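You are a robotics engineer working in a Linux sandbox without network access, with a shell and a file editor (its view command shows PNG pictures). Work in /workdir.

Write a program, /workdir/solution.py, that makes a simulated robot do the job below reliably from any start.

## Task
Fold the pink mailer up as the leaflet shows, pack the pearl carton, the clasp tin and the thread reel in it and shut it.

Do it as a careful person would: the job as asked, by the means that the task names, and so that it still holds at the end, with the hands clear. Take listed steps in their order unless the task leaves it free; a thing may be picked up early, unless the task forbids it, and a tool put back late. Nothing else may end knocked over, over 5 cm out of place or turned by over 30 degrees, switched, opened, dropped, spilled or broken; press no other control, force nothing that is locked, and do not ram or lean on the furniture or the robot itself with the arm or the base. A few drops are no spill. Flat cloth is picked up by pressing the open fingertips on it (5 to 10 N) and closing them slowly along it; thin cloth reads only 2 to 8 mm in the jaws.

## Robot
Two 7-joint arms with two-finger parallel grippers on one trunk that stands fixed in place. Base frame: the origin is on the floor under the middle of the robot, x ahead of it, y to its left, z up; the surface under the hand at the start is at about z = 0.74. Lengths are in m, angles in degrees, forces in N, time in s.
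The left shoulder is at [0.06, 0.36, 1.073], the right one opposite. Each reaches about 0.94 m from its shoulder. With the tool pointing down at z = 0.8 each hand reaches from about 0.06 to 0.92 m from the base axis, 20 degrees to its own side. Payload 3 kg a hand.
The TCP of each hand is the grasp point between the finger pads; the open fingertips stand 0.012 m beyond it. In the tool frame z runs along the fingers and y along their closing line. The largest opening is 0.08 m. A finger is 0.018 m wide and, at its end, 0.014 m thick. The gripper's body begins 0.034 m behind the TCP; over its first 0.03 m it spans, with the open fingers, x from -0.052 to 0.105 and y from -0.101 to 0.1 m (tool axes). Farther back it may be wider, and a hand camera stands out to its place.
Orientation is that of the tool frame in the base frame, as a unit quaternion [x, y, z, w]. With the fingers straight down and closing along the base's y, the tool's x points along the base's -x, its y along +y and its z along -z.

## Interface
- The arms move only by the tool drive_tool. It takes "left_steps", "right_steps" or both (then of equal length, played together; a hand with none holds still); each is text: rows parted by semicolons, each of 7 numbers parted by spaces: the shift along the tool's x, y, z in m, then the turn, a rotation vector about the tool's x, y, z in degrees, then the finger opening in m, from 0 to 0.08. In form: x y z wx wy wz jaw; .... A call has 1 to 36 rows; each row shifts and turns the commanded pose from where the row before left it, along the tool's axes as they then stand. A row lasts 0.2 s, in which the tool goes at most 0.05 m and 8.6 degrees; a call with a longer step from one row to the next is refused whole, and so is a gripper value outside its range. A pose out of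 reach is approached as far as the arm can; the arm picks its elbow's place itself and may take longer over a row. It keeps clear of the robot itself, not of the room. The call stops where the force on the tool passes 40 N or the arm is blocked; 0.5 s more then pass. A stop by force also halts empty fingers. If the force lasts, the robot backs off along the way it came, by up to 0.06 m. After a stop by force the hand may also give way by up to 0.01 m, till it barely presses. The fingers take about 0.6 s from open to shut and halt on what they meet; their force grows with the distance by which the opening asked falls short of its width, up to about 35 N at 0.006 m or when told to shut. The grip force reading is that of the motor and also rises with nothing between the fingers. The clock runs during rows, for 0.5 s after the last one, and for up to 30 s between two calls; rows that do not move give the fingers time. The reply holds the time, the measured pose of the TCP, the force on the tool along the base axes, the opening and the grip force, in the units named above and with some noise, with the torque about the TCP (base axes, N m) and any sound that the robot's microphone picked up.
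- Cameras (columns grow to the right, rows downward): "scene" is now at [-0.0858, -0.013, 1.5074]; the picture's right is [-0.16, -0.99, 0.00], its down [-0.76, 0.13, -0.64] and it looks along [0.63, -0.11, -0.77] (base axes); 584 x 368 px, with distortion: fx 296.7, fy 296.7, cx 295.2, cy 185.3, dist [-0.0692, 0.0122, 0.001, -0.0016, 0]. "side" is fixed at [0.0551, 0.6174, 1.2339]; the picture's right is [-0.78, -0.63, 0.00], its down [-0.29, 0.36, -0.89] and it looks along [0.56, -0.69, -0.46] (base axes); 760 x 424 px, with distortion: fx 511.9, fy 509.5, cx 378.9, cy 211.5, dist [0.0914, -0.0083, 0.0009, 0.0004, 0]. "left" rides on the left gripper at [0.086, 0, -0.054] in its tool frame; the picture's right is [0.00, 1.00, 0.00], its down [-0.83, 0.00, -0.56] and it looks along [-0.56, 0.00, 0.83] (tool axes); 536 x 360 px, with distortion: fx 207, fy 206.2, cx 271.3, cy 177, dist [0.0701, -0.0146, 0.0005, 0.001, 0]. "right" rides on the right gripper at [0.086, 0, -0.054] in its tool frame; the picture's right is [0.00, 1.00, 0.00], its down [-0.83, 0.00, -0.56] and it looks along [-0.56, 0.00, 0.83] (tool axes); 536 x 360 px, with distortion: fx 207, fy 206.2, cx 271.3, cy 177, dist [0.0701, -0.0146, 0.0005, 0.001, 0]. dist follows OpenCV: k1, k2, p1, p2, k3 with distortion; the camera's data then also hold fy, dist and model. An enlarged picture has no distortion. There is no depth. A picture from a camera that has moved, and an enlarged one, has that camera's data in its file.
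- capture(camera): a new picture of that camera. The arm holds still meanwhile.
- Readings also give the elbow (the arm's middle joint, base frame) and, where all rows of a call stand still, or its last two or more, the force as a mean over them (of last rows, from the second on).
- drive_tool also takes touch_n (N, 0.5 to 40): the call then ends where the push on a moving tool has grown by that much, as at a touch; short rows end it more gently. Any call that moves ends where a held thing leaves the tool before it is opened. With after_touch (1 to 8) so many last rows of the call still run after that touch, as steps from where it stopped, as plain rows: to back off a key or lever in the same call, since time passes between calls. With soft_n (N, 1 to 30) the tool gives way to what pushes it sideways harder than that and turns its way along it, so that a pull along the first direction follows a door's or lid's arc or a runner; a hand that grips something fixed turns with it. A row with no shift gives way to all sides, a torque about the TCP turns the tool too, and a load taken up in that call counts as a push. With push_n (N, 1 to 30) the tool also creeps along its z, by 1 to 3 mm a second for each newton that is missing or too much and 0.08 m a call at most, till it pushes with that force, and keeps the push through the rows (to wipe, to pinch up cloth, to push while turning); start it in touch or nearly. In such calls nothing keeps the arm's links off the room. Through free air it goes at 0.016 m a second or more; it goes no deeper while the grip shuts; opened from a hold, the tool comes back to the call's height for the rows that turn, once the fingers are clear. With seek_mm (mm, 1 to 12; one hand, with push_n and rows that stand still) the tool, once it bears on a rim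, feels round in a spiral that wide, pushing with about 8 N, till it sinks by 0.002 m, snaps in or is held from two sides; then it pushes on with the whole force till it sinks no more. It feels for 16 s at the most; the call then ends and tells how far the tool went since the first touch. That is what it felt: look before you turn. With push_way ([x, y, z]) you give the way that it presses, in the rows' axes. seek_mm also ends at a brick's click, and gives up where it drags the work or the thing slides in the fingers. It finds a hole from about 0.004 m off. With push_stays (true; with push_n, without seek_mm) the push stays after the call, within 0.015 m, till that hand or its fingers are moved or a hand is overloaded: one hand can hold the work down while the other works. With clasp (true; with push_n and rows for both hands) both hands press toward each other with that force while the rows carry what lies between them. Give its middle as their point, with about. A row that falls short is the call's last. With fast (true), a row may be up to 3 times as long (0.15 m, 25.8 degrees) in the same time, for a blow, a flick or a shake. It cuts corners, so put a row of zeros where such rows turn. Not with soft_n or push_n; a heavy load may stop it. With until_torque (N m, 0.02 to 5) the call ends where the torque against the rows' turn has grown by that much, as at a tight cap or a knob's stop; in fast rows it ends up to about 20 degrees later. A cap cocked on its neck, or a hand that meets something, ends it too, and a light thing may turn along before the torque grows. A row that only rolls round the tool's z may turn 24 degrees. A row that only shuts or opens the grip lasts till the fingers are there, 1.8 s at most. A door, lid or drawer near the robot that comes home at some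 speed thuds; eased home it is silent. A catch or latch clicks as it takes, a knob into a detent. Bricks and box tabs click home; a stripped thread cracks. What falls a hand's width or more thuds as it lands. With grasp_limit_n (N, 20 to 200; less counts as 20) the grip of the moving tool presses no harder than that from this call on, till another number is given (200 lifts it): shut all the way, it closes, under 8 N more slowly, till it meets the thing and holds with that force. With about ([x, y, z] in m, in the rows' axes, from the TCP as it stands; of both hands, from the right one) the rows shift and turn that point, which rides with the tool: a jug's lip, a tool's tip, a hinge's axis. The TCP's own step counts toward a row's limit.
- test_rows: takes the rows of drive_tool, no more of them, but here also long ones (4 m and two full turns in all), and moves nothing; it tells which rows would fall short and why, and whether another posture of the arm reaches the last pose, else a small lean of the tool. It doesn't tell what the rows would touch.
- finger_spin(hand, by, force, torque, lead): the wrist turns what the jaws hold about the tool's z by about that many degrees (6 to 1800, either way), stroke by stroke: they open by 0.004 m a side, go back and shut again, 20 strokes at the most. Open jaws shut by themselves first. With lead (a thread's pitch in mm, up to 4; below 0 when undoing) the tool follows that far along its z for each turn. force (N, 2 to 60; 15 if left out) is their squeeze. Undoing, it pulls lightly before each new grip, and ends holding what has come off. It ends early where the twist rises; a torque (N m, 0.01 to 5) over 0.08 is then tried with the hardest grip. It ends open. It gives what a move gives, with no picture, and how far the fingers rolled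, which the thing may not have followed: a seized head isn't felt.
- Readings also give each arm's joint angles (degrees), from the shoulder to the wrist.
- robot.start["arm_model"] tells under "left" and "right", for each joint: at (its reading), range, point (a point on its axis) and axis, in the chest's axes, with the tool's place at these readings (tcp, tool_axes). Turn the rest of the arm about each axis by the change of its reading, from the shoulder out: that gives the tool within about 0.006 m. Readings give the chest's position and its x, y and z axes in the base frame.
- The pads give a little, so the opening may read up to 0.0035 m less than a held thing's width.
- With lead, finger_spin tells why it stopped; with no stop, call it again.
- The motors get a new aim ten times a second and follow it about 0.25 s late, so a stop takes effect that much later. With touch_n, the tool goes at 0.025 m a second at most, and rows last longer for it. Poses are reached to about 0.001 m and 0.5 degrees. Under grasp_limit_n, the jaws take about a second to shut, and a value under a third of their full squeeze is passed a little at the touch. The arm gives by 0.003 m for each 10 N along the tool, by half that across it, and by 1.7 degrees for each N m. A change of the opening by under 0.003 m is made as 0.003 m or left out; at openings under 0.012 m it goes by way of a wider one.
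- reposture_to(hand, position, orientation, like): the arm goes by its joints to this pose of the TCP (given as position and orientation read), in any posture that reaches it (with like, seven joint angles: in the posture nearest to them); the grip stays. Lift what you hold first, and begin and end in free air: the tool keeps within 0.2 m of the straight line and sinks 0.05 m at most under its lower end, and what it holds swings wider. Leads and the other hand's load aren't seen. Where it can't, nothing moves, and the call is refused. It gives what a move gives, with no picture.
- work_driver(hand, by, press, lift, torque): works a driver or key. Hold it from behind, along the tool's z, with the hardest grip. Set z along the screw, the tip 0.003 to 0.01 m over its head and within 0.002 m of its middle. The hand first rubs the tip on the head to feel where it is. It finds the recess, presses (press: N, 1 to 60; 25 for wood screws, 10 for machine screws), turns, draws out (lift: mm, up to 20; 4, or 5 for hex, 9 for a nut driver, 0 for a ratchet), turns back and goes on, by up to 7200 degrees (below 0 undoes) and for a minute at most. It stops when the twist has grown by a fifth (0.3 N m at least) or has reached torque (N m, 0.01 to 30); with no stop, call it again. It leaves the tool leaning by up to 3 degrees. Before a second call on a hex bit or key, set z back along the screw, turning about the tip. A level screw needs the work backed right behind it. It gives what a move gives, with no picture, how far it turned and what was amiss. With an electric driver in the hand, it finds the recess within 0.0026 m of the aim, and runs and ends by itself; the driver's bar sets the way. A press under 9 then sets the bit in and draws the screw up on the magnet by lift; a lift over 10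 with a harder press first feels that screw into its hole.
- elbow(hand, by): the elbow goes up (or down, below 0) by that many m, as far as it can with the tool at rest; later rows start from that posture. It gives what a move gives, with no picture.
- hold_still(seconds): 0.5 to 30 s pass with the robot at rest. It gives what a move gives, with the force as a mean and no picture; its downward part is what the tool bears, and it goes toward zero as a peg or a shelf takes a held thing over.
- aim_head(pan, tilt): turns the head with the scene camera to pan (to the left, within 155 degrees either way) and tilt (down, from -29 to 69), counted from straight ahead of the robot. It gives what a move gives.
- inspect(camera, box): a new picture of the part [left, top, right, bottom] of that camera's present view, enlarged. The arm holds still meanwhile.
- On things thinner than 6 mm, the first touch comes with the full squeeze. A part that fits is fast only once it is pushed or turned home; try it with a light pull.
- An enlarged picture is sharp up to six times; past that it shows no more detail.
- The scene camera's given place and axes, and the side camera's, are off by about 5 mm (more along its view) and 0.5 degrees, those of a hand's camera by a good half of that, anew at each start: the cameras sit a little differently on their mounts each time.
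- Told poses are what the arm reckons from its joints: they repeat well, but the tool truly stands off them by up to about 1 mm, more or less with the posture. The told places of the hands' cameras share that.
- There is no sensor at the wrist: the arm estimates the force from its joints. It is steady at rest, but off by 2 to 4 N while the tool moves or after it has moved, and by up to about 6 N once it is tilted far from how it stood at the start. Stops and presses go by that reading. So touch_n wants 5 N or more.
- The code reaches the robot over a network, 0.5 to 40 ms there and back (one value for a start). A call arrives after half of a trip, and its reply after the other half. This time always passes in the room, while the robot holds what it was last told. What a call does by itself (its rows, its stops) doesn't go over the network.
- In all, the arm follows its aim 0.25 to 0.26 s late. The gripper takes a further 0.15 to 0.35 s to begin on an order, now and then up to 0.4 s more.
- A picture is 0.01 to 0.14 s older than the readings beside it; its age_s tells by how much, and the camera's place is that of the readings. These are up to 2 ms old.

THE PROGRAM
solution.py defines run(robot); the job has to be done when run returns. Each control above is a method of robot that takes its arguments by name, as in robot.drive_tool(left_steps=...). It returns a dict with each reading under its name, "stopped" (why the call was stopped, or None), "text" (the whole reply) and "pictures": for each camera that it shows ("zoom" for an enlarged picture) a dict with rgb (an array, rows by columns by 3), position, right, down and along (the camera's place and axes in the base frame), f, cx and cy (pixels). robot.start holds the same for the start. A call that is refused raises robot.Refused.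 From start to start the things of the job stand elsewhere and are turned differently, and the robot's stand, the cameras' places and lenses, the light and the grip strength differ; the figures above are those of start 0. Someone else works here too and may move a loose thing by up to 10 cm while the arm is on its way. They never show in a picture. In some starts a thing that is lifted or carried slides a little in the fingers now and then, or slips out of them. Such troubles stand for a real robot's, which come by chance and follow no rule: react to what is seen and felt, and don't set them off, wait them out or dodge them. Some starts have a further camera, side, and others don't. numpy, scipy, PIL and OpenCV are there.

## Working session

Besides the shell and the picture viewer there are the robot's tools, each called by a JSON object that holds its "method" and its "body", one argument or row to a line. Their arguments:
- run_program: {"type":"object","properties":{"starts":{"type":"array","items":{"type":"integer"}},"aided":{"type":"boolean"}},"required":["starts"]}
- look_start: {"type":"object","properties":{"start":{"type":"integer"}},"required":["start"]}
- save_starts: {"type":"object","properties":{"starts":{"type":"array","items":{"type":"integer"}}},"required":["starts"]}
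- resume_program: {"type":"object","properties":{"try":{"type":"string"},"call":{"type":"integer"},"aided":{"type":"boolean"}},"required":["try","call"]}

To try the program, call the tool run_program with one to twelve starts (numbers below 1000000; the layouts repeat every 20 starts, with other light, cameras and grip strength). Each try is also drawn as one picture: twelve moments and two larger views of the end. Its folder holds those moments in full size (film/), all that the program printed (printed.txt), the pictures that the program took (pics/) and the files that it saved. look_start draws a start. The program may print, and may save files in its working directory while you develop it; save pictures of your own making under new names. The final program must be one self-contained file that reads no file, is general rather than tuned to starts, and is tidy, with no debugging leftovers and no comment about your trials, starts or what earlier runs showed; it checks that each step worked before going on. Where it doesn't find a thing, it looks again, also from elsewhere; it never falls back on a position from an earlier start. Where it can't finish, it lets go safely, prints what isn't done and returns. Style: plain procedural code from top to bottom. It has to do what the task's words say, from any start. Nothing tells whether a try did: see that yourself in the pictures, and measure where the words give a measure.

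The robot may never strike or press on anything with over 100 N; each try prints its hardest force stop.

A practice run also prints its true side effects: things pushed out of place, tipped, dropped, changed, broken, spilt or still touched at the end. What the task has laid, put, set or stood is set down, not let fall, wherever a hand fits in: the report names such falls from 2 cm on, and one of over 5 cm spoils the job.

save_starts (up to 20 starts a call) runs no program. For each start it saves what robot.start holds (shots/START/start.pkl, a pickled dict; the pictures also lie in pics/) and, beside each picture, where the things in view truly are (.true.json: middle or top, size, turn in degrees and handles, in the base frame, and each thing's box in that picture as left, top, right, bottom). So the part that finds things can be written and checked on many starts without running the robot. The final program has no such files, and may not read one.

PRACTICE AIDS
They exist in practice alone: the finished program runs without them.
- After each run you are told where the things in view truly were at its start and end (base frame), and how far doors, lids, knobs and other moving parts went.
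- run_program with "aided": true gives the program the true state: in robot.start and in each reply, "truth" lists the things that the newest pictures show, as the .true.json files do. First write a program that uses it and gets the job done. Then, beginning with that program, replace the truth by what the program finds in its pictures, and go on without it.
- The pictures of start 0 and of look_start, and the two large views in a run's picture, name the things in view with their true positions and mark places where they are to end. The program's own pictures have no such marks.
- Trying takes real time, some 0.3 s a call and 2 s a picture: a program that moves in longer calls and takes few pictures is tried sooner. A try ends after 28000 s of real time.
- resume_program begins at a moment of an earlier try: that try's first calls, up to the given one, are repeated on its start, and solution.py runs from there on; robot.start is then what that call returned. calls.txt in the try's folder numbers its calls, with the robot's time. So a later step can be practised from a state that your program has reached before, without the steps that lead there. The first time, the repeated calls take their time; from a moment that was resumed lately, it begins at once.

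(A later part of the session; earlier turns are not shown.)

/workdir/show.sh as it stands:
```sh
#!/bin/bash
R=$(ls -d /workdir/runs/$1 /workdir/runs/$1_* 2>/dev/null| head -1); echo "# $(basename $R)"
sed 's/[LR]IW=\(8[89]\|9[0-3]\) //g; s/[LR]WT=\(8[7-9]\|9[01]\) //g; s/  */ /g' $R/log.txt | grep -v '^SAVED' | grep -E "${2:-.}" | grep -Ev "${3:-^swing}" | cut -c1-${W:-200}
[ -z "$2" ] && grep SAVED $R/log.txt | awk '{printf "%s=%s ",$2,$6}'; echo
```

{"method": "run_program", "body": {
  "starts": [100,113,115,101,108,116],
  "aided": true
}}

```text
start 100: the program ran to its end; ended at 1184 s after 501 calls; force stops 0; side effects: none; picture: runs/096_start100/film.png
truly, at the start (base frame, m): pink mailer middle [0.509, 0.07, 0.741], turned -86.0 degrees; pearl carton middle [0.628, -0.228, 0.759], turned -80.0 degrees; pink mailer inside top [0.513, 0.07, 0.743], turned -86.0 degrees; clasp tin middle [0.549, -0.242, 0.758], turned -84.0 degrees; thread reel middle [0.469, -0.242, 0.758], turned -84.0 degrees; pink mailer back wall middle [0.595, 0.075, 0.741], turned to -0.0 degrees (shut 90.0, open 0.0); pink mailer front wall middle [0.424, 0.064, 0.741], turned to 0.0 degrees (shut 90.0, open 0.0); pink mailer left outer wall middle [0.501, 0.189, 0.741], turned to -0.0 degrees (shut 90.0, open 0.0); pink mailer left back ear middle [0.586, 0.184, 0.741], turned to 0.0 degrees (shut 90.0, open 0.0); pink mailer left front ear middle [0.418, 0.172, 0.741], turned to -0.0 degrees (shut 90.0, open 0.0); beige project board middle [0.549, -0.237, 0.745], turned -84.0 degrees; pink mailer right outer wall middle [0.518, -0.05, 0.741], turned to -0.0 degrees (shut 90.0, open 0.0); pink mailer left wall top middle [0.499, 0.224, 0.741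], turned to 0.0 degrees (shut 90.0, open 0.0); pink mailer right back ear middle [0.601, -0.033, 0.741], turned to 0.0 degrees (shut 90.0, open 0.0); pink mailer right front ear middle [0.433, -0.045, 0.741], turned to -0.0 degrees (shut 90.0, open 0.0); pink mailer lid middle [0.678, 0.081, 0.741], turned to -0.0 degrees (shut 90.0, open 0.0)
truly, at the end (base frame, m): pink mailer middle [0.563, -0.126, 0.741], turned -143.0 degrees; pearl carton middle [0.586, -0.09, 0.752], turned 128.0 degrees; pink mailer inside top [0.565, -0.129, 0.743], turned -143.0 degrees; clasp tin middle [0.535, -0.127, 0.751], turned -89.0 degrees; thread reel middle [0.585, -0.091, 0.769], turned -88.0 degrees; pink mailer right lid wing middle [0.51, -0.179, 0.841], turned to 96.5 degrees (shut 90.0, open 0.0); pink mailer right wall top middle [0.495, -0.178, 0.805], turned to 86.9 degrees (shut 90.0, open 0.0); pink mailer right outer wall middle [0.492, -0.18, 0.773], turned to 89.6 degrees (shut 90.0, open 0.0); pink mailer right front ear middle [0.477, -0.153, 0.772], turned to 89.5 degrees (shut 90.0, open 0.0); pink mailer right inner wall middle [0.498, -0.175, 0.774], turned to 92.4 degrees (shut 90.0, open 0.0); pink mailer right back ear middle [0.513, -0.202, 0.772], turned to 89.5 degrees (shut 90.0, open 0.0); beige project board middle [0.542, -0.287, 0.745], turned -80.0 degrees; pink mailer tuck flap middle [0.55, -0.109, 0.895], turned to 67.1 degrees (shut 90.0, open 0.0); pink mailer lid middle [0.581, -0.15, 0.851], turned to 27.2 degrees (shut 90.0, open 0.0); pink mailer front wall middle [0.53, -0.083, 0.773], turned to 89.6 degrees (shut 90.0, open 0.0); pink mailer back wall middle [0.596, -0.169, 0.773], turned to 90.0 degrees (shut 90.0, open 0.0)
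truly, parts that move: pink mailer back wall turns from 90 (shut) to 0 (open) degrees: -0 at the start, -0 to 136.5 on the way, 90 at the end; pink mailer front wall turns from 90 (shut) to 0 (open) degrees: 0 at the start, 0 to 128.8 on the way, 89.6 at the end; pink mailer left outer wall turns from 90 (shut) to 0 (open) degrees: -0 at the start, -0 to 90.4 on the way, 89.6 at the end; pink mailer left back ear turns from 90 (shut) to 0 (open) degrees: 0 at the start, -1.2 to 137.4 on the way, 89.5 at the end; pink mailer left front ear turns from 90 (shut) to 0 (open) degrees: -0 at the start, -0 to 143.1 on the way, 89.5 at the end; pink mailer right outer wall turns from 90 (shut) to 0 (open) degrees: -0 at the start, -0 to 90.4 on the way, 89.6 at the end; pink mailer left wall top turns from 90 (shut) to 0 (open) degrees: 0 at the start, 0 to 98.8 on the way, 88.8 at the end; pink mailer right back ear turns from 90 (shut) to 0 (open) degrees: 0 at the start, -2.8 to 130.5 on the way, 89.5 at the end
Pressing the tabs in: the inner wall does not stand upright
Pressing the tabs in: the inner wall does not stand upright
Trying to pack the pearl carton: forced drop
Trying to pack the clasp tin: forced drop
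Trying to pack the thread reel: forced drop
Trying to shut the lid: forced

start 113: the program ran to its end; ended at 1182 s after 498 calls; force stops 0; side effects: none; picture: runs/096_start113/film.png
truly, at the start (base frame, m): pink mailer middle [0.44, 0.034, 0.741], turned -141.0 degrees; pearl carton middle [0.345, -0.266, 0.759], turned 13.0 degrees; pink mailer inside top [0.443, 0.031, 0.743], turned -141.0 degrees; clasp tin middle [0.363, -0.344, 0.758], turned 9.0 degrees; thread reel middle [0.367, -0.425, 0.758], turned 9.0 degrees; teal t-shirt middle [0.656, -0.512, 0.776], its own corners (two of the hem, then the upper outer ends) [[0.66, -0.591, 0.745], [0.652, -0.519, 0.745], [0.754, -0.462, 0.745], [0.579, -0.566, 0.745]], the middle of its top edge [0.679, -0.428, 0.749], 20% lying open; white basket middle [0.665, -0.515, 0.782], turned 0.0 degrees; beige project board middle [0.358, -0.345, 0.745], turned 9.0 degrees; pink mailer front wall middle [0.386, 0.1, 0.741], turned to 0.0 degrees (shut 90.0, open 0.0); pink mailer right front ear middle [0.303, 0.03, 0.741], turned to -0.0 degrees (shut 90.0, open 0.0); pink mailer right outer wall middle [0.347, -0.042, 0.741], turned to -0.0 degrees (shut 90.0, open 0.0); pink mailer back wall middle [0.494, -0.032, 0.741], turned to -0.0 degrees (shut 90.0, open 0.0); pink mailer left front ear middle [0.47, 0.168, 0.741], turned to -0.0 degrees (shut 90.0, open 0.0); pink mailer left outer wall middle [0.533, 0.11, 0.741], turned to -0.0 degrees (shut 90.0, open 0.0); pink mailer right wall top middle [0.32, -0.064, 0.741], turned to 0.0 degrees (shut 90.0, open 0.0); pink mailer right back ear middle [0.41, -0.1, 0.741], turned to 0.0 degrees (shut 90.0, open 0.0)
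truly, at the end (base frame, m): pink mailer middle [0.499, 0.205, 0.741], turned -89.0 degrees; pearl carton middle [0.5, 0.234, 0.752], turned 0.0 degrees; pink mailer inside top [0.503, 0.205, 0.743], turned -89.0 degrees; clasp tin middle [0.5, 0.18, 0.751], turned -32.0 degrees; thread reel middle [0.5, 0.235, 0.769], turned 34.0 degrees; beige project board middle [0.358, -0.345, 0.745], turned 9.0 degrees; pink mailer right wall top middle [0.5, 0.12, 0.805], turned to 89.7 degrees (shut 90.0, open 0.0); pink mailer left wall top middle [0.498, 0.29, 0.805], turned to 90.1 degrees (shut 90.0, open 0.0); pink mailer right outer wall middle [0.5, 0.116, 0.773], turned to 89.6 degrees (shut 90.0, open 0.0); pink mailer right front ear middle [0.47, 0.119, 0.772], turned to 89.5 degrees (shut 90.0, open 0.0); pink mailer right back ear middle [0.53, 0.12, 0.771], turned to 89.5 degrees (shut 90.0, open 0.0); pink mailer right inner wall middle [0.5, 0.124, 0.774], turned to 89.7 degrees (shut 90.0, open 0.0); pink mailer left outer wall middle [0.498, 0.293, 0.773], turned to 89.6 degrees (shut 90.0, open 0.0); pink mailer right lid wing middle [0.501, 0.131, 0.779], turned to 97.5 degrees (shut 90.0, open 0.0); pink mailer left back ear middle [0.527, 0.291, 0.771], turned to 89.5 degrees (shut 90.0, open 0.0); pink mailer left front ear middle [0.467, 0.29, 0.772], turned to 89.5 degrees (shut 90.0, open 0.0)
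truly, parts that move: pink mailer front wall turns from 90 (shut) to 0 (open) degrees: 0 at the start, 0 to 129.1 on the way, 89.4 at the end; pink mailer right front ear turns from 90 (shut) to 0 (open) degrees: -0 at the start, -0 to 150.8 on the way, 89.5 at the end; pink mailer right outer wall turns from 90 (shut) to 0 (open) degrees: -0 at the start, -0.1 to 90.4 on the way, 89.6 at the end; pink mailer back wall turns from 90 (shut) to 0 (open) degrees: -0 at the start, -0 to 136.2 on the way, 91 at the end; pink mailer left front ear turns from 90 (shut) to 0 (open) degrees: -0 at the start, -0 to 141.8 on the way, 89.5 at the end; pink mailer left outer wall turns from 90 (shut) to 0 (open) degrees: -0 at the start, -0 to 90.4 on the way, 89.6 at the end; pink mailer right wall top turns from 90 (shut) to 0 (open) degrees: 0 at the start, -0.1 to 98.4 on the way, 89.7 at the end; pink mailer right back ear turns from 90 (shut) to 0 (open) degrees: 0 at the start, -2.3 to 130.4 on the way, 89.5 at the end
Trying to pack the pearl carton: forced drop
Trying to pack the clasp tin: stopped in row 5 (right hand): the held thing left the tool; the commanded pose is now the measured one
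Trying to pack the clasp tin: stopped in row 5 (right hand): the held thing left the tool; the commanded pose is now the measured one
Trying to pack the thread reel: forced drop
Trying to pack the thread reel: stopped in row 4 (right hand): the held thing left the tool; the commanded pose is now the measured one
Trying to shut the lid: forced
DONE

start 115: the program ran to its end; ended at 1204 s after 529 calls; force stops 1, the hardest at 40 N; side effects: none; picture: runs/096_start115/film.png
truly, at the start (base frame, m): pink mailer middle [0.457, 0.225, 0.741], turned 8.0 degrees; pearl carton middle [0.488, -0.178, 0.759], turned 138.0 degrees; pink mailer inside top [0.456, 0.229, 0.743], turned 8.0 degrees; clasp tin middle [0.542, -0.118, 0.758], turned 134.0 degrees; thread reel middle [0.605, -0.069, 0.758], turned 134.0 degrees; beige project board middle [0.545, -0.122, 0.745], turned 134.0 degrees; pink mailer back wall middle [0.444, 0.31, 0.741], turned to -0.0 degrees (shut 90.0, open 0.0); teal t-shirt middle [0.656, -0.412, 0.776], its own corners (two of the hem, then the upper outer ends) [[0.66, -0.491, 0.745], [0.652, -0.419, 0.745], [0.754, -0.362, 0.745], [0.579, -0.466, 0.745]], the middle of its top edge [0.679, -0.328, 0.749], 20% lying open; pink mailer right back ear middle [0.552, 0.324, 0.741], turned to 0.0 degrees (shut 90.0, open 0.0); pink mailer lid middle [0.432, 0.393, 0.741], turned to -0.0 degrees (shut 90.0, open 0.0); pink mailer right outer wall middle [0.575, 0.242, 0.741], turned to -0.0 degrees (shut 90.0, open 0.0); white basket middle [0.665, -0.415, 0.782], turned 0.0 degrees; pink mailer left back ear middle [0.337, 0.292, 0.741], turned to 0.0 degrees (shut 90.0, open 0.0); pink mailer right lid wing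 middle [0.531, 0.407, 0.741], turned to 0.0 degrees (shut 90.0, open 0.0); pink mailer front wall middle [0.469, 0.141, 0.741], turned to 0.0 degrees (shut 90.0, open 0.0); pink mailer right wall top middle [0.61, 0.248, 0.741], turned to 0.0 degrees (shut 90.0, open 0.0)
truly, at the end (base frame, m): pink mailer middle [0.49, 0.259, 0.741], turned -91.0 degrees; pearl carton middle [0.493, 0.287, 0.752], turned -179.0 degrees; pink mailer inside top [0.494, 0.259, 0.743], turned -91.0 degrees; clasp tin middle [0.488, 0.233, 0.751], turned 87.0 degrees; thread reel middle [0.492, 0.287, 0.769], turned 177.0 degrees; beige project board middle [0.546, -0.121, 0.745], turned 134.0 degrees; pink mailer left wall top middle [0.492, 0.344, 0.804], turned to 91.2 degrees (shut 90.0, open 0.0); teal t-shirt middle [0.656, -0.412, 0.776], its own corners (two of the hem, then the upper outer ends) [[0.66, -0.491, 0.745], [0.652, -0.419, 0.745], [0.754, -0.362, 0.745], [0.579, -0.466, 0.745]], the middle of its top edge [0.679, -0.328, 0.749], 20% lying open; pink mailer left outer wall middle [0.492, 0.347, 0.773], turned to 89.6 degrees (shut 90.0, open 0.0); pink mailer left back ear middle [0.521, 0.343, 0.771], turned to 89.5 degrees (shut 90.0, open 0.0); pink mailer left front ear middle [0.461, 0.345, 0.772], turned to 89.5 degrees (shut 90.0, open 0.0); pink mailer left inner wall middle [0.492, 0.34, 0.773], turned to 88.1 degrees (shut 90.0, open 0.0); white basket middle [0.665, -0.415, 0.782], turned 0.0 degrees; pink mailer left lid wing middle [0.493, 0.333, 0.779], turned to 97.5 degrees (shut 90.0, open 0.0); pink mailer lid middle [0.49, 0.259, 0.802], turned to 91.5 degrees (shut 90.0, open 0.0); pink mailer right wall top middle [0.488, 0.174, 0.805], turned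 to 87.0 degrees (shut 90.0, open 0.0)
truly, parts that move: pink mailer back wall turns from 90 (shut) to 0 (open) degrees: -0 at the start, -0 to 136.6 on the way, 91 at the end; pink mailer right back ear turns from 90 (shut) to 0 (open) degrees: 0 at the start, -2.9 to 131.2 on the way, 89.5 at the end; pink mailer lid turns from 90 (shut) to 0 (open) degrees: -0 at the start, -6.1 to 91.5 on the way, 91.5 at the end; pink mailer right outer wall turns from 90 (shut) to 0 (open) degrees: -0 at the start, -0.2 to 90.4 on the way, 89.6 at the end; pink mailer left back ear turns from 90 (shut) to 0 (open) degrees: 0 at the start, -1.2 to 138.8 on the way, 89.5 at the end; pink mailer right lid wing turns from 90 (shut) to 0 (open) degrees: 0 at the start, -20.3 to 162 on the way, 96.7 at the end; pink mailer front wall turns from 90 (shut) to 0 (open) degrees: 0 at the start, 0 to 128.9 on the way, 89.3 at the end; pink mailer right wall top turns from 90 (shut) to 0 (open) degrees: 0 at the start, -0.1 to 98.3 on the way, 87 at the end
Trying to lift the front wall: stopped in row 10 (left hand): the force on the tool passed its limit at 40 N (the readings are from after the stop); the commanded pose is now the measured one
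Pressing the tabs in: the inner wall does not stand upright
Pressing the tabs in: the inner wall does not stand upright
Pressing the tabs in: the inner wall does not stand upright
Trying to pack the pearl carton: forced drop
Trying to pack the clasp tin: stopped in row 6 (right hand): the force on the tool changed by as much as was asked; the commanded pose now lies on the row's line, as far along as the tool got
Trying to pack the clasp tin: forced drop
Trying to pack the thread reel: forced drop
DONE

start 101: the program ran to its end; ended at 1116 s after 471 calls; force stops 0; side effects: none; picture: runs/096_start101/film.png
truly, at the start (base frame, m): pink mailer middle [0.502, 0.123, 0.741], turned -52.0 degrees; pearl carton middle [0.445, -0.362, 0.759], turned -175.0 degrees; pink mailer inside top [0.505, 0.125, 0.743], turned -52.0 degrees; clasp tin middle [0.438, -0.282, 0.758], turned -179.0 degrees; thread reel middle [0.446, -0.202, 0.758], turned -179.0 degrees; beige project board middle [0.443, -0.282, 0.745], turned -179.0 degrees; teal t-shirt middle [0.706, -0.462, 0.776], its own corners (two of the hem, then the upper outer ends) [[0.71, -0.541, 0.745], [0.702, -0.469, 0.745], [0.804, -0.413, 0.745], [0.629, -0.517, 0.745]], the middle of its top edge [0.729, -0.378, 0.749], 20% lying open; pink mailer right back ear middle [0.636, 0.09, 0.741], turned to 0.0 degrees (shut 90.0, open 0.0); pink mailer right lid wing middle [0.697, 0.149, 0.741], turned to 0.0 degrees (shut 90.0, open 0.0); white basket middle [0.715, -0.465, 0.782], turned 0.0 degrees; pink mailer back wall middle [0.569, 0.176, 0.741], turned to -0.0 degrees (shut 90.0, open 0.0); pink mailer lid middle [0.635, 0.228, 0.741], turned to -0.0 degrees (shut 90.0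, open 0.0); pink mailer right outer wall middle [0.577, 0.029, 0.741], turned to -0.0 degrees (shut 90.0, open 0.0); mailer leaflet middle [0.89, 0.025, 0.873], turned -82.0 degrees; pink mailer right wall top middle [0.598, 0.001, 0.741], turned to 0.0 degrees (shut 90.0, open 0.0); pink mailer right inner wall middle [0.62, -0.026, 0.741], turned to 0.0 degrees (shut 90.0, open 0.0)
truly, at the end (base frame, m): pink mailer middle [0.492, 0.207, 0.741], turned -89.0 degrees; pearl carton middle [0.494, 0.235, 0.752], turned -180.0 degrees; pink mailer inside top [0.496, 0.207, 0.743], turned -89.0 degrees; clasp tin middle [0.494, 0.181, 0.751], turned -134.0 degrees; thread reel middle [0.494, 0.236, 0.769], turned 136.0 degrees; beige project board middle [0.444, -0.282, 0.745], turned -179.0 degrees; pink mailer right wall top middle [0.493, 0.122, 0.805], turned to 89.4 degrees (shut 90.0, open 0.0); pink mailer left wall top middle [0.491, 0.292, 0.805], turned to 89.1 degrees (shut 90.0, open 0.0); pink mailer right outer wall middle [0.494, 0.119, 0.773], turned to 89.6 degrees (shut 90.0, open 0.0); pink mailer left outer wall middle [0.491, 0.296, 0.773], turned to 89.6 degrees (shut 90.0, open 0.0); pink mailer right back ear middle [0.523, 0.122, 0.771], turned to 89.5 degrees (shut 90.0, open 0.0); pink mailer right front ear middle [0.463, 0.122, 0.772], turned to 89.5 degrees (shut 90.0, open 0.0); pink mailer right inner wall middle [0.493, 0.126, 0.774], turned to 90.0 degrees (shut 90.0, open 0.0); pink mailer right lid wing middle [0.495, 0.132, 0.779], turned to 95.4 degrees (shut 90.0, open 0.0); pink mailer left back ear middle [0.521, 0.293, 0.771], turned to 89.5 degrees (shut 90.0, open 0.0); pink mailer left inner wall middle [0.491, 0.288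, 0.774], turned to 90.3 degrees (shut 90.0, open 0.0)
truly, parts that move: pink mailer right back ear turns from 90 (shut) to 0 (open) degrees: 0 at the start, -2.7 to 131.5 on the way, 89.5 at the end; pink mailer right lid wing turns from 90 (shut) to 0 (open) degrees: 0 at the start, -18 to 161.3 on the way, 95.4 at the end; pink mailer back wall turns from 90 (shut) to 0 (open) degrees: -0 at the start, -0 to 136.5 on the way, 91 at the end; pink mailer lid turns from 90 (shut) to 0 (open) degrees: -0 at the start, -6 to 91.5 on the way, 91.5 at the end; pink mailer right outer wall turns from 90 (shut) to 0 (open) degrees: -0 at the start, -0 to 90.4 on the way, 89.6 at the end; pink mailer right wall top turns from 90 (shut) to 0 (open) degrees: 0 at the start, -0.1 to 97.8 on the way, 89.4 at the end; pink mailer right inner wall turns from 90 (shut) to 0 (open) degrees: 0 at the start, 0 to 102.9 on the way, 90 at the end; pink mailer right front ear turns from 90 (shut) to 0 (open) degrees: -0 at the start, -0 to 150.8 on the way, 89.5 at the end
Pressing the tabs in: the inner wall does not stand upright
Trying to pack the pearl carton: forced drop
Trying to pack the clasp tin: forced drop
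Trying to pack the thread reel: stopped in row 6 (right hand): the force on the tool changed by as much as was asked; the commanded pose now lies on the row's line, as far along as the tool got
Trying to pack the thread reel: forced drop
DONE

start 108: the program ran to its end; ended at 1187 s after 494 calls; force stops 4, the hardest at 82 N; side effects: kit pearls was dropped, not set down; pearl carton was let fall 9 cm into its place; picture: runs/096_start108/film.png
truly, at the start (base frame, m): pink mailer middle [0.599, 0.111, 0.741], turned -17.0 degrees; pearl carton middle [0.802, -0.183, 0.759], turned -96.0 degrees; pink mailer inside top [0.6, 0.115, 0.743], turned -17.0 degrees; clasp tin middle [0.722, -0.173, 0.758], turned -100.0 degrees; thread reel middle [0.645, -0.15, 0.758], turned -100.0 degrees; pink mailer left back ear middle [0.519, 0.223, 0.741], turned to 0.0 degrees (shut 90.0, open 0.0); pink mailer left outer wall middle [0.484, 0.146, 0.741], turned to -0.0 degrees (shut 90.0, open 0.0); pink mailer left lid wing middle [0.551, 0.303, 0.741], turned to 0.0 degrees (shut 90.0, open 0.0); pink mailer left wall top middle [0.45, 0.156, 0.741], turned to 0.0 degrees (shut 90.0, open 0.0); pink mailer back wall middle [0.623, 0.194, 0.741], turned to -0.0 degrees (shut 90.0, open 0.0); pink mailer left inner wall middle [0.418, 0.166, 0.741], turned to 0.0 degrees (shut 90.0, open 0.0); pink mailer lid middle [0.647, 0.274, 0.741], turned to -0.0 degrees (shut 90.0, open 0.0); pink mailer left front ear middle [0.471, 0.062, 0.741], turned to -0.0 degrees (shut 90.0, open 0.0); pink mailer tuck flap middle [0.67, 0.351, 0.741], turned to -0.0 degrees (shut 90.0, open 0.0); pink mailer front wall middle [0.575, 0.03, 0.741], turned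 to 0.0 degrees (shut 90.0, open 0.0); beige project board middle [0.723, -0.169, 0.745], turned -100.0 degrees
truly, at the end (base frame, m): pink mailer middle [0.524, 0.196, 0.741], turned -89.0 degrees; pearl carton middle [0.526, 0.143, 0.752], turned -178.0 degrees; pink mailer inside top [0.528, 0.196, 0.743], turned -89.0 degrees; clasp tin middle [0.528, 0.163, 0.769], turned 26.0 degrees; thread reel middle [0.526, 0.224, 0.751], turned -144.0 degrees; beige project board middle [0.724, -0.168, 0.745], turned -100.0 degrees; pink mailer right wall top middle [0.526, 0.11, 0.805], turned to 88.3 degrees (shut 90.0, open 0.0); pink mailer right outer wall middle [0.526, 0.107, 0.773], turned to 89.6 degrees (shut 90.0, open 0.0); pink mailer right lid wing middle [0.523, 0.122, 0.792], turned to 97.6 degrees (shut 90.0, open 0.0); pink mailer right front ear middle [0.495, 0.11, 0.772], turned to 89.5 degrees (shut 90.0, open 0.0); pink mailer right inner wall middle [0.526, 0.114, 0.774], turned to 91.1 degrees (shut 90.0, open 0.0); pink mailer right back ear middle [0.556, 0.111, 0.771], turned to 89.5 degrees (shut 90.0, open 0.0); pink mailer left wall top middle [0.522, 0.281, 0.805], turned to 90.2 degrees (shut 90.0, open 0.0); pink mailer left outer wall middle [0.522, 0.284, 0.773], turned to 89.6 degrees (shut 90.0, open 0.0); pink mailer left lid wing middle [0.52, 0.27, 0.792], turned to 96.3 degrees (shut 90.0, open 0.0); pink mailer left front ear middle [0.492, 0.28, 0.772], turned to 89.5 degrees (shut 90.0, open 0.0)
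truly, parts that move: pink mailer left back ear turns from 90 (shut) to 0 (open) degrees: 0 at the start, -1.2 to 140.3 on the way, 89.5 at the end; pink mailer left outer wall turns from 90 (shut) to 0 (open) degrees: -0 at the start, -0 to 90.4 on the way, 89.6 at the end; pink mailer left lid wing turns from 90 (shut) to 0 (open) degrees: 0 at the start, -0.2 to 161.5 on the way, 96.3 at the end; pink mailer left wall top turns from 90 (shut) to 0 (open) degrees: 0 at the start, 0 to 99.4 on the way, 90.2 at the end; pink mailer back wall turns from 90 (shut) to 0 (open) degrees: -0 at the start, -0.1 to 136.5 on the way, 90.4 at the end; pink mailer left inner wall turns from 90 (shut) to 0 (open) degrees: 0 at the start, 0 to 109.5 on the way, 89.2 at the end; pink mailer lid turns from 90 (shut) to 0 (open) degrees: -0 at the start, -6.5 to 79.5 on the way, 78.5 at the end; pink mailer left front ear turns from 90 (shut) to 0 (open) degrees: -0 at the start, -0 to 142.7 on the way, 89.5 at the end
Trying to pack the pearl carton: forced drop
Trying to pack the clasp tin: forced drop
Trying to pack the thread reel: the thread reel is not in the jaws
Trying to pack the thread reel: forced drop
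Trying to shut the lid: stopped in row 7 (left hand): the force on the tool passed its limit at 44 N (the readings are from after the stop); the commanded pose is now the measured one
Trying to shut the lid: stopped in row 5 (left hand): the force on the tool passed its limit at 41 N (the readings are from after the stop); the commanded pose is now the measured one
Trying to shut the lid: stopped in row 4 (left hand): the force on the tool passed its limit at 82 N (the readings are from after the stop); the commanded pose is now the measured one
Trying to shut the lid: stopped in row 5 (left hand): the force on the tool passed its limit at 52 N (the readings are from after the stop); the commanded pose is now the measured one

start 116: the program ran to its end; ended at 892 s after 421 calls; force stops 0; side effects: none; picture: runs/096_start116/film.png
truly, at the start (base frame, m): pink mailer middle [0.473, 0.212, 0.741], turned -165.0 degrees; pearl carton middle [0.418, -0.156, 0.759], turned 3.0 degrees; pink mailer inside top [0.474, 0.208, 0.743], turned -165.0 degrees; clasp tin middle [0.422, -0.236, 0.758], turned -1.0 degrees; thread reel middle [0.412, -0.316, 0.758], turned -1.0 degrees; pink mailer left wall top middle [0.623, 0.252, 0.741], turned to 0.0 degrees (shut 90.0, open 0.0); pink mailer left inner wall middle [0.656, 0.261, 0.741], turned to 0.0 degrees (shut 90.0, open 0.0); pink mailer left outer wall middle [0.589, 0.243, 0.741], turned to -0.0 degrees (shut 90.0, open 0.0); pink mailer left front ear middle [0.556, 0.321, 0.741], turned to -0.0 degrees (shut 90.0, open 0.0); beige project board middle [0.417, -0.236, 0.745], turned -1.0 degrees; pink mailer left back ear middle [0.6, 0.159, 0.741], turned to 0.0 degrees (shut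 90.0, open 0.0); teal t-shirt middle [0.706, -0.412, 0.776], its own corners (two of the hem, then the upper outer ends) [[0.71, -0.491, 0.745], [0.702, -0.419, 0.745], [0.804, -0.362, 0.745], [0.629, -0.466, 0.745]], the middle of its top edge [0.729, -0.328, 0.749], 20% lying open; pink mailer front wall middle [0.451, 0.294, 0.741], turned to 0.0 degrees (shut 90.0, open 0.0); pink mailer tuck flap middle [0.538, -0.029, 0.741], turned to -0.0 degrees (shut 90.0, open 0.0); white basket middle [0.715, -0.415, 0.782], turned 0.0 degrees; pink mailer back wall middle [0.495, 0.129, 0.741], turned to -0.0 degrees (shut 90.0, open 0.0)
truly, at the end (base frame, m): pink mailer middle [0.494, 0.204, 0.741], turned -90.0 degrees; pearl carton middle [0.499, 0.231, 0.752], turned -1.0 degrees; pink mailer inside top [0.498, 0.204, 0.743], turned -90.0 degrees; clasp tin middle [0.497, 0.177, 0.751], turned -3.0 degrees; thread reel middle [0.412, -0.316, 0.758], turned -1.0 degrees; pink mailer right lid wing middle [0.554, 0.105, 0.857], turned to -7.3 degrees (shut 90.0, open 0.0); pink mailer right wall top middle [0.495, 0.119, 0.805], turned to 88.1 degrees (shut 90.0, open 0.0); beige project board middle [0.417, -0.236, 0.745], turned -1.0 degrees; pink mailer tuck flap middle [0.551, 0.205, 0.937], turned to 1.0 degrees (shut 90.0, open 0.0); pink mailer right outer wall middle [0.495, 0.116, 0.773], turned to 89.6 degrees (shut 90.0, open 0.0); pink mailer right back ear middle [0.525, 0.119, 0.772], turned to 89.5 degrees (shut 90.0, open 0.0); pink mailer right inner wall middle [0.495, 0.123, 0.774], turned to 91.3 degrees (shut 90.0, open 0.0); pink mailer right front ear middle [0.464, 0.119, 0.772], turned to 89.5 degrees (shut 90.0, open 0.0); pink mailer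 lid middle [0.55, 0.205, 0.857], turned to -0.4 degrees (shut 90.0, open 0.0); pink mailer left lid wing middle [0.55, 0.305, 0.857], turned to -0.3 degrees (shut 90.0, open 0.0); pink mailer left wall top middle [0.493, 0.289, 0.805], turned to 89.5 degrees (shut 90.0, open 0.0)
truly, parts that move: pink mailer left wall top turns from 90 (shut) to 0 (open) degrees: 0 at the start, -0.1 to 98.5 on the way, 89.5 at the end; pink mailer left inner wall turns from 90 (shut) to 0 (open) degrees: 0 at the start, 0 to 106.6 on the way, 89.9 at the end; pink mailer left outer wall turns from 90 (shut) to 0 (open) degrees: -0 at the start, -0 to 90.4 on the way, 89.5 at the end; pink mailer left front ear turns from 90 (shut) to 0 (open) degrees: -0 at the start, -0 to 141.6 on the way, 89.5 at the end; pink mailer left back ear turns from 90 (shut) to 0 (open) degrees: 0 at the start, -1.2 to 133.7 on the way, 89.5 at the end; pink mailer front wall turns from 90 (shut) to 0 (open) degrees: 0 at the start, 0 to 128.7 on the way, 89.4 at the end; pink mailer tuck flap turns from 90 (shut) to 0 (open) degrees: -0 at the start, -0 to 2.9 on the way, 1 at the end; pink mailer back wall turns from 90 (shut) to 0 (open) degrees: -0 at the start, -0 to 136.6 on the way, 89.2 at the end
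Pressing the tabs in: the inner wall does not stand upright
Pressing the tabs in: the inner wall does not stand upright
Pressing the tabs in: the inner wall does not stand upright
Pressing the tabs in: the inner wall does not stand upright
Trying to pack the pearl carton: forced drop
Trying to pack the clasp tin: forced drop
Trying to pack the clasp tin: the hand does not find the clasp tin
Trying to pack the clasp tin: the hand does not find the clasp tin
```

```bash
cd /workdir && for s in 113 116; do W=175 ./show.sh 096_start$s | sed -n '/pack the pearl/,$p' | grep -v "^J \|^LOOK put" | sed 's/ l\[-4[0-9. -]*\] F\[[-0-9 ]*\] g[0-9.]*//; s/BW=89 //; s/FW=89 //'| head -62; done
```

```text
== pack the pearl carton t=670
GOOD pearl carton 0.82 [ 349. -264. 12.] [ 343. -266. 12.] (array([ 345., -266., 759.]), 13.0)
floor r[466.6 -158.7 10.7] F[-0 -3 12] g69.8 M(2 -2 1 y0 t0) 
grip r[466.9 -158.6 15.8] F[-0 -1 -0] g49.0 M(2 -2 1 y0 t0) 
AT [ 343. -266. 12.]
SABOTAGE pearl carton 0.125
TROUBLE forced drop ['pack:1153']
abort r[124.9 0.6 95.2] F[1 0 -1] M(2 -2 1 y0 t0) RLW=-8 
LOOK 0.84 [496.8 202.9 -89.2] err [-1.8 -1.9 0.2]
INSIDE pearl carton 0.00 (array([501., 78., 749.]), 2.0)
on top r[125.9 -5.9 15.5] F[1 -1 2] M(2 -2 1 y0 t0) RLW=-8 
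drawn r[240.6 -6.0 15.0] F[0 1 -0] M(2 -2 1 y0 t0) RLW=-8 
GOOD pearl carton 0.83 [494.5 -37.2 0. ] [498.5 -63.2 8. ] (array([505., -65., 749.]), 7.0)
floor r[266.2 -1.2 7.6] F[-0 -0 2] g69.7 M(2 -2 1 y0 t0) RLW=-8 
grip r[267.1 3.4 6.2] F[-0 -1 1] g49.0 M(2 -2 1 y0 t0) RLW=-8 
AT [503.6 -64.8 8. ]
low r[-29.9 0.2 22.4] F[0 -1 -0] g49.0 M(1 -2 1 y0 t0) 
INSIDE pearl carton 0.99 (array([499., 233., 752.]), -1.0)
== pack the clasp tin t=759
GOOD clasp tin 0.72 [ 367. -342. 0.] [ 363. -344. 0.] (array([ 363., -344., 758.]), 9.0)
floor r[545.3 -140.8 10.7] F[-0 -3 12] g69.8 M(-4 -3 1 y-1 t0) 
grip r[545.3 -140.7 15.4] F[-1 -0 0] g47.9 M(-4 -3 1 y-1 t0) 
AT [ 363. -344. 0.]
SABOTAGE clasp tin 0.17
TEXT 321 stopped in row 5 (right hand): the held thing left the tool; the commanded pose is now the measured one
TROUBLE stopped in row 5 (right hand): the held thing left the tool; the commanded pose is now the measured one ['pack:1153', 'put_good:1574', 'go:1543', 'go:162']
abort r[500.7 -118.7 50.1] F[-0 -0 0] g28.1 M(-4 -3 1 y-1 t0) 
LOOK 0.85 [494.7 208.2 -89.9] err [-0.7 -1.2 -0.1]
INSIDE clasp tin 0.23 (array([ 374., -325., 758.]), 13.0)
GOOD clasp tin 0.77 [ 377. -324. 0.] [ 375. -324. 0.] (array([ 374., -325., 758.]), 13.0)
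ELBOW -405 drive_tool
ELBOW -420 drive_tool
floor r[532.0 -120.2 10.8] F[-0 -3 12] g70.0 M(1 -1 1 y-0 t0) 
grip r[532.4 -120.5 15.9] F[-2 1 -0] g47.7 M(1 -1 1 y-0 t0) 
AT [ 375. -324. 0.]
TEXT 339 stopped in row 5 (right hand): the held thing left the tool; the commanded pose is now the measured one
TROUBLE stopped in row 5 (right hand): the held thing left the tool; the commanded pose is now the measured one ['pack:1153', 'put_good:1576', 'put_good:1132', 'go:1543', 'go:
abort r[489.1 -102.1 50.6] F[0 -1 0] g38.0 M(1 -1 1 y-0 t0) 
LOOK 0.85 [495.2 208.1 -89.7] err [-1.2 -1.1 -0.3]
INSIDE clasp tin 0.21 (array([ 381., -309., 758.]), 12.0)
GOOD clasp tin 0.73 [ 383. -308. 0.] [ 381. -310. 0.] (array([ 381., -309., 758.]), 12.0)
floor r[517.5 -116.2 10.7] F[1 -6 10] g67.9 M(1 -1 1 y-0 t0) 
grip r[517.3 -116.6 15.7] F[-0 -1 -0] g47.9 M(1 -1 1 y-0 t0) 
AT [ 381. -310. 0.]
low r[30.8 0.4 22.2] F[0 -1 0] g47.9 M(1 -1 1 y-0 t0) 
INSIDE clasp tin 1.00 (array([497., 176., 751.]), -32.0)
== pack the thread reel t=856
GOOD thread reel 0.93 [ 371. -422. 0.] [ 369. -424. 0.] (array([ 367., -425., 758.]), 9.0)
ELBOW -444 drive_tool
ELBOW -466 drive_tool
ELBOW -471 drive_tool
floor r[631.8 -130.6 11.0] F[-0 -3 16] g69.7 M(5 -1 1 y1 t0) 
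grip r[631.4 -130.4 15.9] F[-0 -2 0] g46.4 M(5 -1 1 y1 t0) 
AT [ 369. -424. 0.]
SABOTAGE thread reel 0.15
TROUBLE forced drop ['pack:1153']
abort r[150.0 -0.4 95.0] F[1 0 -0] M(5 -1 1 y1 t0) RLW=-8 
LOOK 0.84 [493.6 204.4 -89.2] err [ 0.4 -1.4 0.2]
INSIDE thread reel 0.00 (array([497., 58., 748.]), 55.0)
on top r[144.7 -6.8 17.6] F[-0 -0 8] M(1 0 1 y0 t0) RLW=-8 
drawn r[239.0 -6.8 17.7] F[-3 0 9] M(1 0 1 y0 t0) RLW=-8 
GOOD thread reel 0.94 [490.4 -35.6 0. ] [492.4 -33.6 0. ] (array([500., -32., 748.]), 56.0)
== pack the pearl carton t=665
GOOD pearl carton 0.85 [ 423. -152. 4.] [ 419. -156. 4.] (array([ 418., -156., 759.]), 3.0)
floor r[358.2 -81.7 10.6] F[1 -4 8] g70.0 M(2 -1 1 y0 t0) 
grip r[358.6 -81.7 16.2] F[-2 -1 -2] g48.8 M(2 -1 1 y0 t0) 
AT [ 419. -156. 4.]
SABOTAGE pearl carton 0.175
TROUBLE forced drop ['pack:1153']
abort r[175.2 0.2 82.5] F[-1 1 -2] M(2 -1 1 y0 t0) 
LOOK 0.81 [497.1 203.2 -89.4] err [-1.1 -2.2 0.4]
INSIDE pearl carton 0.00 (array([498., 28., 749.]), 0.0)
on top r[173.7 -8.5 18.8] F[-2 -1 8] g0.7 M(2 -1 1 y0 t0) 
drawn r[240.0 -8.3 18.7] F[-4 -0 8] g0.7 M(2 -1 1 y0 t0) 
GOOD pearl carton 0.83 [491.7 -36.8 0. ] [491.7 -36.8 0. ] (array([499., -39., 749.]), 0.0)
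floor r[240.4 -7.5 7.2] F[-1 1 0] g70.6 M(2 -1 1 y0 t0) 
grip r[240.1 -3.1 6.0] F[-0 -0 -1] g48.8 M(2 -1 1 y0 t0) 
AT [496.6 -36.9 0. ]
low r[-30.1 0.1 21.8] F[-0 0 -1] g48.8 M(1 -2 1 y-1 t0) 
INSIDE pearl carton 0.98 (array([499., 234., 752.]), -1.0)
== pack the clasp tin t=746
GOOD clasp tin 0.81 [ 429. -234. 0.] [ 423. -234. 0.] (array([ 422., -236., 758.]), -1.0)
floor r[436.4 -78.7 10.8] F[-0 -3 10] g70.0 M(-4 -3 1 y-1 t0) 
grip r[436.5 -78.8 15.8] F[-1 0 -2] g47.5 M(-4 -3 1 y-1 t0) 
AT [ 423. -234. 0.]
SABOTAGE clasp tin 0.08
TROUBLE forced drop ['pack:1153']
abort r[80.1 -0.3 94.7] F[1 0 -0] M(-4 -3 1 y-1 t0) 
LOOK 0.83 [496. 209.3 -89.8] err [-2. -2.3 -0.2]
INSIDE clasp tin 0.10 (array([499., 31., 748.]), -49.0)
on top r[176.3 -5.4 17.5] F[0 -1 7] M(2 -2 1 y-0 t0) 
drawn r[240.2 -5.8 17.3] F[-5 -1 8] M(2 -2 1 y-0 t0) 
GOOD clasp tin 0.52 [491.2 -30.7 0. ] None (array([498., -33., 748.]), -49.0)
GOOD clasp tin 0.52 [491. -30. 0.] None (array([498., -33., 748.]), -49.0)
GOOD clasp tin 0.52 [491. -30. 0.] None (array([498., -33., 748.]), -49.0)
GOOD clasp tin 0.52 [491. -30. 0.] None (array([498., -33., 748.]), -49.0)
TROUBLE the hand does not find the clasp tin ['pack:1150', 'take_good:1100']
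abort r[239.8 -5.2 119.8] F[-0 -0 -1] g68.6 M(2 -2 1 y-0 t0) 
LOOK 0.84 [495.8 209.3 -89.8] err [-1.8 -2.3 -0.2]
INSIDE clasp tin 0.10 (array([498., -33., 748.]), -49.0)
GOOD clasp tin 0.52 [491. -30. 0.] None (array([498., -33., 748.]), -49.0)
GOOD clasp tin 0.52 [491. -30. 0.] None (array([498., -33., 748.]), -49.0)
GOOD clasp tin 0.52 [491. -30. 0.] None (array([498., -33., 748.]), -49.0)
GOOD clasp tin 0.52 [491. -30. 0.] None (array([498., -33., 748.]), -49.0)
TROUBLE the hand does not find the clasp tin ['pack:1150', 'take_good:1100']
abort r[239.2 -5.9 120.1] F[-1 1 -1] g68.6 M(2 -2 1 y-0 t0) 
LOOK 0.84 [496. 209.3 -89.8] err [-2. -2.3 -0.2]
INSIDE clasp tin 0.11 (array([498., -33., 748.]), -49.0)
GOOD clasp tin 0.55 [491. -30. 0.] [495. -28. 0.] (array([498., -33., 748.]), -49.0)
floor r[236.9 -1.4 7.9] F[-2 -1 1] g68.6 M(2 -2 1 y-0 t0) 
grip r[240.6 2.2 6.3] F[-2 -1 -1] g47.5 M(2 -2 1 y-0 t0) 
AT [498.7 -31.5 0. ]
low r[31.3 -0.2 22.1] F[-0 2 1] g47.5 M(2 -2 1 y-0 t0) 
INSIDE clasp tin 0.30 (array([497., 177., 751.]), -3.0)
TROUBLE the clasp tin is not to be seen ['job:1583', 'insist:1519', 'insist:1430', 'is_packed:1177']
abort r[309.6 2.0 260.4] F[-1 0 -0] g69.6 M(5 -2 1 y-0 t0) 
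0=8 placed=47 1=60 2=86 3=126 4=148 5=217 6=273 7=315 
```

```bash
cd /workdir && W=210 ./show.sh 096_start100 | sed -n '/== shut the lid/,$p' | grep -v "^J " | head -40; echo; W=230 ./show.sh 096_start115 | sed -n '1,/== stand the front/p' | head -30
```

```text
== shut the lid t=1001
l12 l[0.5 1.4 149.1] F[-1 -1 8] g66.5 BW=91 L=20 LLW=97 M(-1 0 1 y-0 t0) RLW=97 TF=114 
l30 l[0.3 -19.7 126.3] F[-2 0 5] g66.5 BW=91 FW=89 L=22 LLW=97 M(-1 0 1 y-0 t0) RLW=97 TF=116 
l48 l[0.8 -35.7 100.6] F[-1 0 6] g66.1 BW=91 FW=89 L=40 LLW=97 M(-1 0 1 y1 t0) RLW=97 TF=116 
SABOTAGE ('shut the lid', 'l48') 1
TROUBLE forced ['shut:1385', 'tuck_in:1255']
abort l[0.8 -35.7 100.6] F[-1 0 6] g66.1 r[398.3 21.2 240.0] F[2 1 1] g39.5 BW=91 FW=89 L=40 LLW=97 M(-1 0 1 y1 t0) RLW=97 TF=116 
LOOK 0.61 [483.3 198.6 -90.4] err [ 0.7 0.4 -0.6]
side 20.352998035320145
l12 l[0.2 -34.1 105.0] F[-1 -2 6] g65.5 BW=91 FW=90 L=48 LLW=95 M(90 69 1 y-15 t0) RLW=97 TF=60 
l30 l[0.2 -32.9 104.7] F[-0 -2 5] g65.5 BW=91 FW=90 L=48 LLW=95 M(91 70 1 y-15 t0) RLW=97 TF=60 
l48 l[0.3 -35.1 100.1] F[-2 1 3] g65.5 BW=91 FW=90 L=47 LLW=95 M(91 69 1 y-14 t0) RLW=97 TF=60 
l56 l[0.4 -39.8 86.8] F[-1 -1 3] g65.5 BW=91 FW=90 L=47 LLW=95 M(92 67 1 y-13 t0) RLW=97 TF=60 
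l64 l[0.2 -41.6 73.4] F[0 -1 3] g65.5 BW=91 FW=90 L=46 LLW=95 M(93 66 1 y-13 t0) RLW=97 TF=60 
l80 l[0.4 22.1 72.1] F[-1 -1 -0] g80.1 BW=91 FW=90 L=26 LLW=95 M(102 75 1 y-15 t0) TF=67 
l96 l[0.3 21.4 62.9] F[1 0 2] g80.1 BW=91 FW=90 L=26 LLW=95 M(103 75 1 y-15 t0) TF=67 
off l[0.3 -13.0 78.2] F[-1 1 2] g80.1 FW=90 L=26 LLW=95 M(103 75 1 y-15 t0) RLW=97 TF=67 
down l[0.0 -14.2 59.5] F[1 0 1] g80.1 FW=90 L=26 LLW=95 M(103 75 1 y-15 t0) RLW=97 TF=67 
end l[-120.7 -14.3 151.0] F[1 -1 2] g80.1 FW=90 L=26 LLW=95 M(103 75 1 y-15 t0) RLW=97 TF=67 
LOOK 0.61 [ 556.9 94.6 -105.5] err [1.1 0.4 0.5]
ELBOW -402 drive_tool
side 28.716354485881883
l12 l[-0.2 -34.6 105.2] F[-0 -1 4] g65.8 BW=90 FW=90 L=48 LLW=94 M(90 63 1 y-17 t0) RLW=97 TF=59 
l30 l[0.7 -33.4 104.9] F[1 -1 3] g65.8 BW=90 FW=90 L=48 LLW=94 M(92 64 1 y-17 t0) RLW=97 TF=58 
l48 l[0.6 -35.6 100.0] F[-1 -1 4] g66.1 BW=91 FW=90 L=48 LLW=94 M(92 64 1 y-17 t0) RLW=97 TF=58 
l56 l[0.4 -39.1 87.4] F[-0 1 2] g66.1 BW=91 FW=90 L=47 LLW=94 M(93 62 1 y-16 t0) RLW=97 TF=59 
l64 l[0.4 -41.6 73.4] F[-0 0 1] g66.1 BW=91 FW=90 L=44 LLW=94 M(96 62 1 y-16 t0) RLW=97 TF=59 
l80 l[0.7 22.5 72.0] F[-1 1 1] g79.1 BW=91 FW=90 L=26 LLW=94 M(101 64 1 y-16 t0) TF=67 
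l96 l[0.6 22.3 66.5] F[-2 -2 9] g78.4 BW=91 FW=90 L=26 LLW=94 M(101 64 1 y-16 t0) TF=67 
off l[0.5 -13.0 78.7] F[-0 1 1] g79.1 FW=90 L=26 LLW=94 M(101 64 1 y-16 t0) RLW=97 TF=67 
down l[-0.1 -13.8 59.1] F[-0 -0 2] g79.1 FW=90 L=27 LLW=94 M(104 64 1 y-16 t0) RLW=97 TF=68 
end l[-119.7 -14.3 151.0] F[1 -1 2] g79.1 L=26 LLW=94 M(104 64 1 y-16 t0) RLW=97 TF=67 
LOOK 0.93 [ 589. -22.1 -122.6] err [ 2. -0.9 0.6]
side 27.57333436058854
l12 l[-0.1 -34.2 104.3] F[-1 -1 3] g66.1 BW=89 FW=90 L=33 LLW=91 M(95 43 1 y-21 t0) RLW=96 TF=84 
l30 l[0.1 -33.2 105.0] F[-2 -2 2] g66.1 BW=89 FW=90 L=32 LLW=91 M(95 42 1 y-21 t0) RLW=96 TF=84 
l48 l[0.0 -34.8 99.8] F[-2 0 1] g66.1 BW=90 FW=90 L=32 LLW=91 M(96 40 2 y-20 t0) RLW=96 TF=81 
l56 l[0.4 -39.3 87.1] F[0 -1 -0] g66.1 BW=90 FW=90 L=30 LLW=91 M(99 36 1 y-19 t0) RLW=96 TF=75 
l64 l[0.4 -41.2 73.2] F[-1 1 -0] g66.1 BW=90 FW=90 L=33 LLW=91 M(100 35 1 y-19 t0) RLW=96 TF=77 
l80 l[0.8 21.9 72.3] F[-0 -1 2] g78.0 BW=90 FW=90 L=31 LLW=91 M(99 37 1 y-20 t0) RLW=96 TF=87 

# 096_start115
== find the things t=0
LOOK 0.87 [452.4 226.7 8.3] err [ 4.6 -1.7 -0.3]
== lift the front wall t=9
LOOK 0.87 [452.7 227.2 8.3] err [ 4.3 -2.2 -0.3]
LOOK 0.90 [439.8 218.2 -28.7] err [ 2.2 -6.2 0.7]
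LOOK 0.87 [413.4 232.5 -54.8] err [-2.4 -4.5 -0.2]
LOOK 0.87 [406.8 256.6 -83.2] err [-4.8 0.4 0.2]
LOOK 0.88 [400.5 264.3 -88.8] err [-4.5 1.7 -0.2]
LOOK 0.88 [401. 264.2 -88.7] err [-5. 1.8 -0.3]
LOOK 0.86 [332.7 166. -89.2] err [-4.7 -1. 0.2]
MOUNTS [-0.4 7. 1.7 4.5 9.3 -8.4] [-1.1 5.1 -1.1 -5.1 6.9 4.8]
LOOK 0.88 [326.8 165.2 -89.2] err [ 1.2 -0.2 0.2]
TROUBLE stopped in row 10 (left hand): the force on the tool passed its limit at 40 N (the readings are from after the stop); the commanded pose is now the measured one ['lift_front:1293', 'raise_front_wall:736', 'go:1543', 'go:16
abort l[20.6 -7.4 4.6] F[-1 3 2] g40.0 r[36.4 -109.5 9.5] F[-0 -4 -1] FW=12 M(1 4 3 y0 t1) 
J [-34, 40, 55, 149, -38, 39, -122] [107, 36, -28, 141, -1, -11, 84]
LOOK 0.82 [334.9 164.4 -88.9] err [ 0.1 -0.4 -0.1]
LOOK 0.81 [335. 164.6 -88.9] err [ 0. -0.6 -0.1]
MOUNTS [ 2.6 3.3 5. -0.1 5.9 -5.8] [-1. 3.4 -0.1 -8.5 5.9 6.3]
LOOK 0.72 [333.8 164.4 -89. ] err [ 1.2 -0.4 -0. ]
a110 l[20.3 -7.4 3.1] F[-3 2 12] g40.0 r[39.1 -39.3 50.8] F[-1 -6 4] FW=103 M(0 4 1 y-0 t0) 
LOOK 0.86 [335.7 164.3 -89. ] err [ 1.3 -0.3 -0. ]
== stand the front wall up t=204
```

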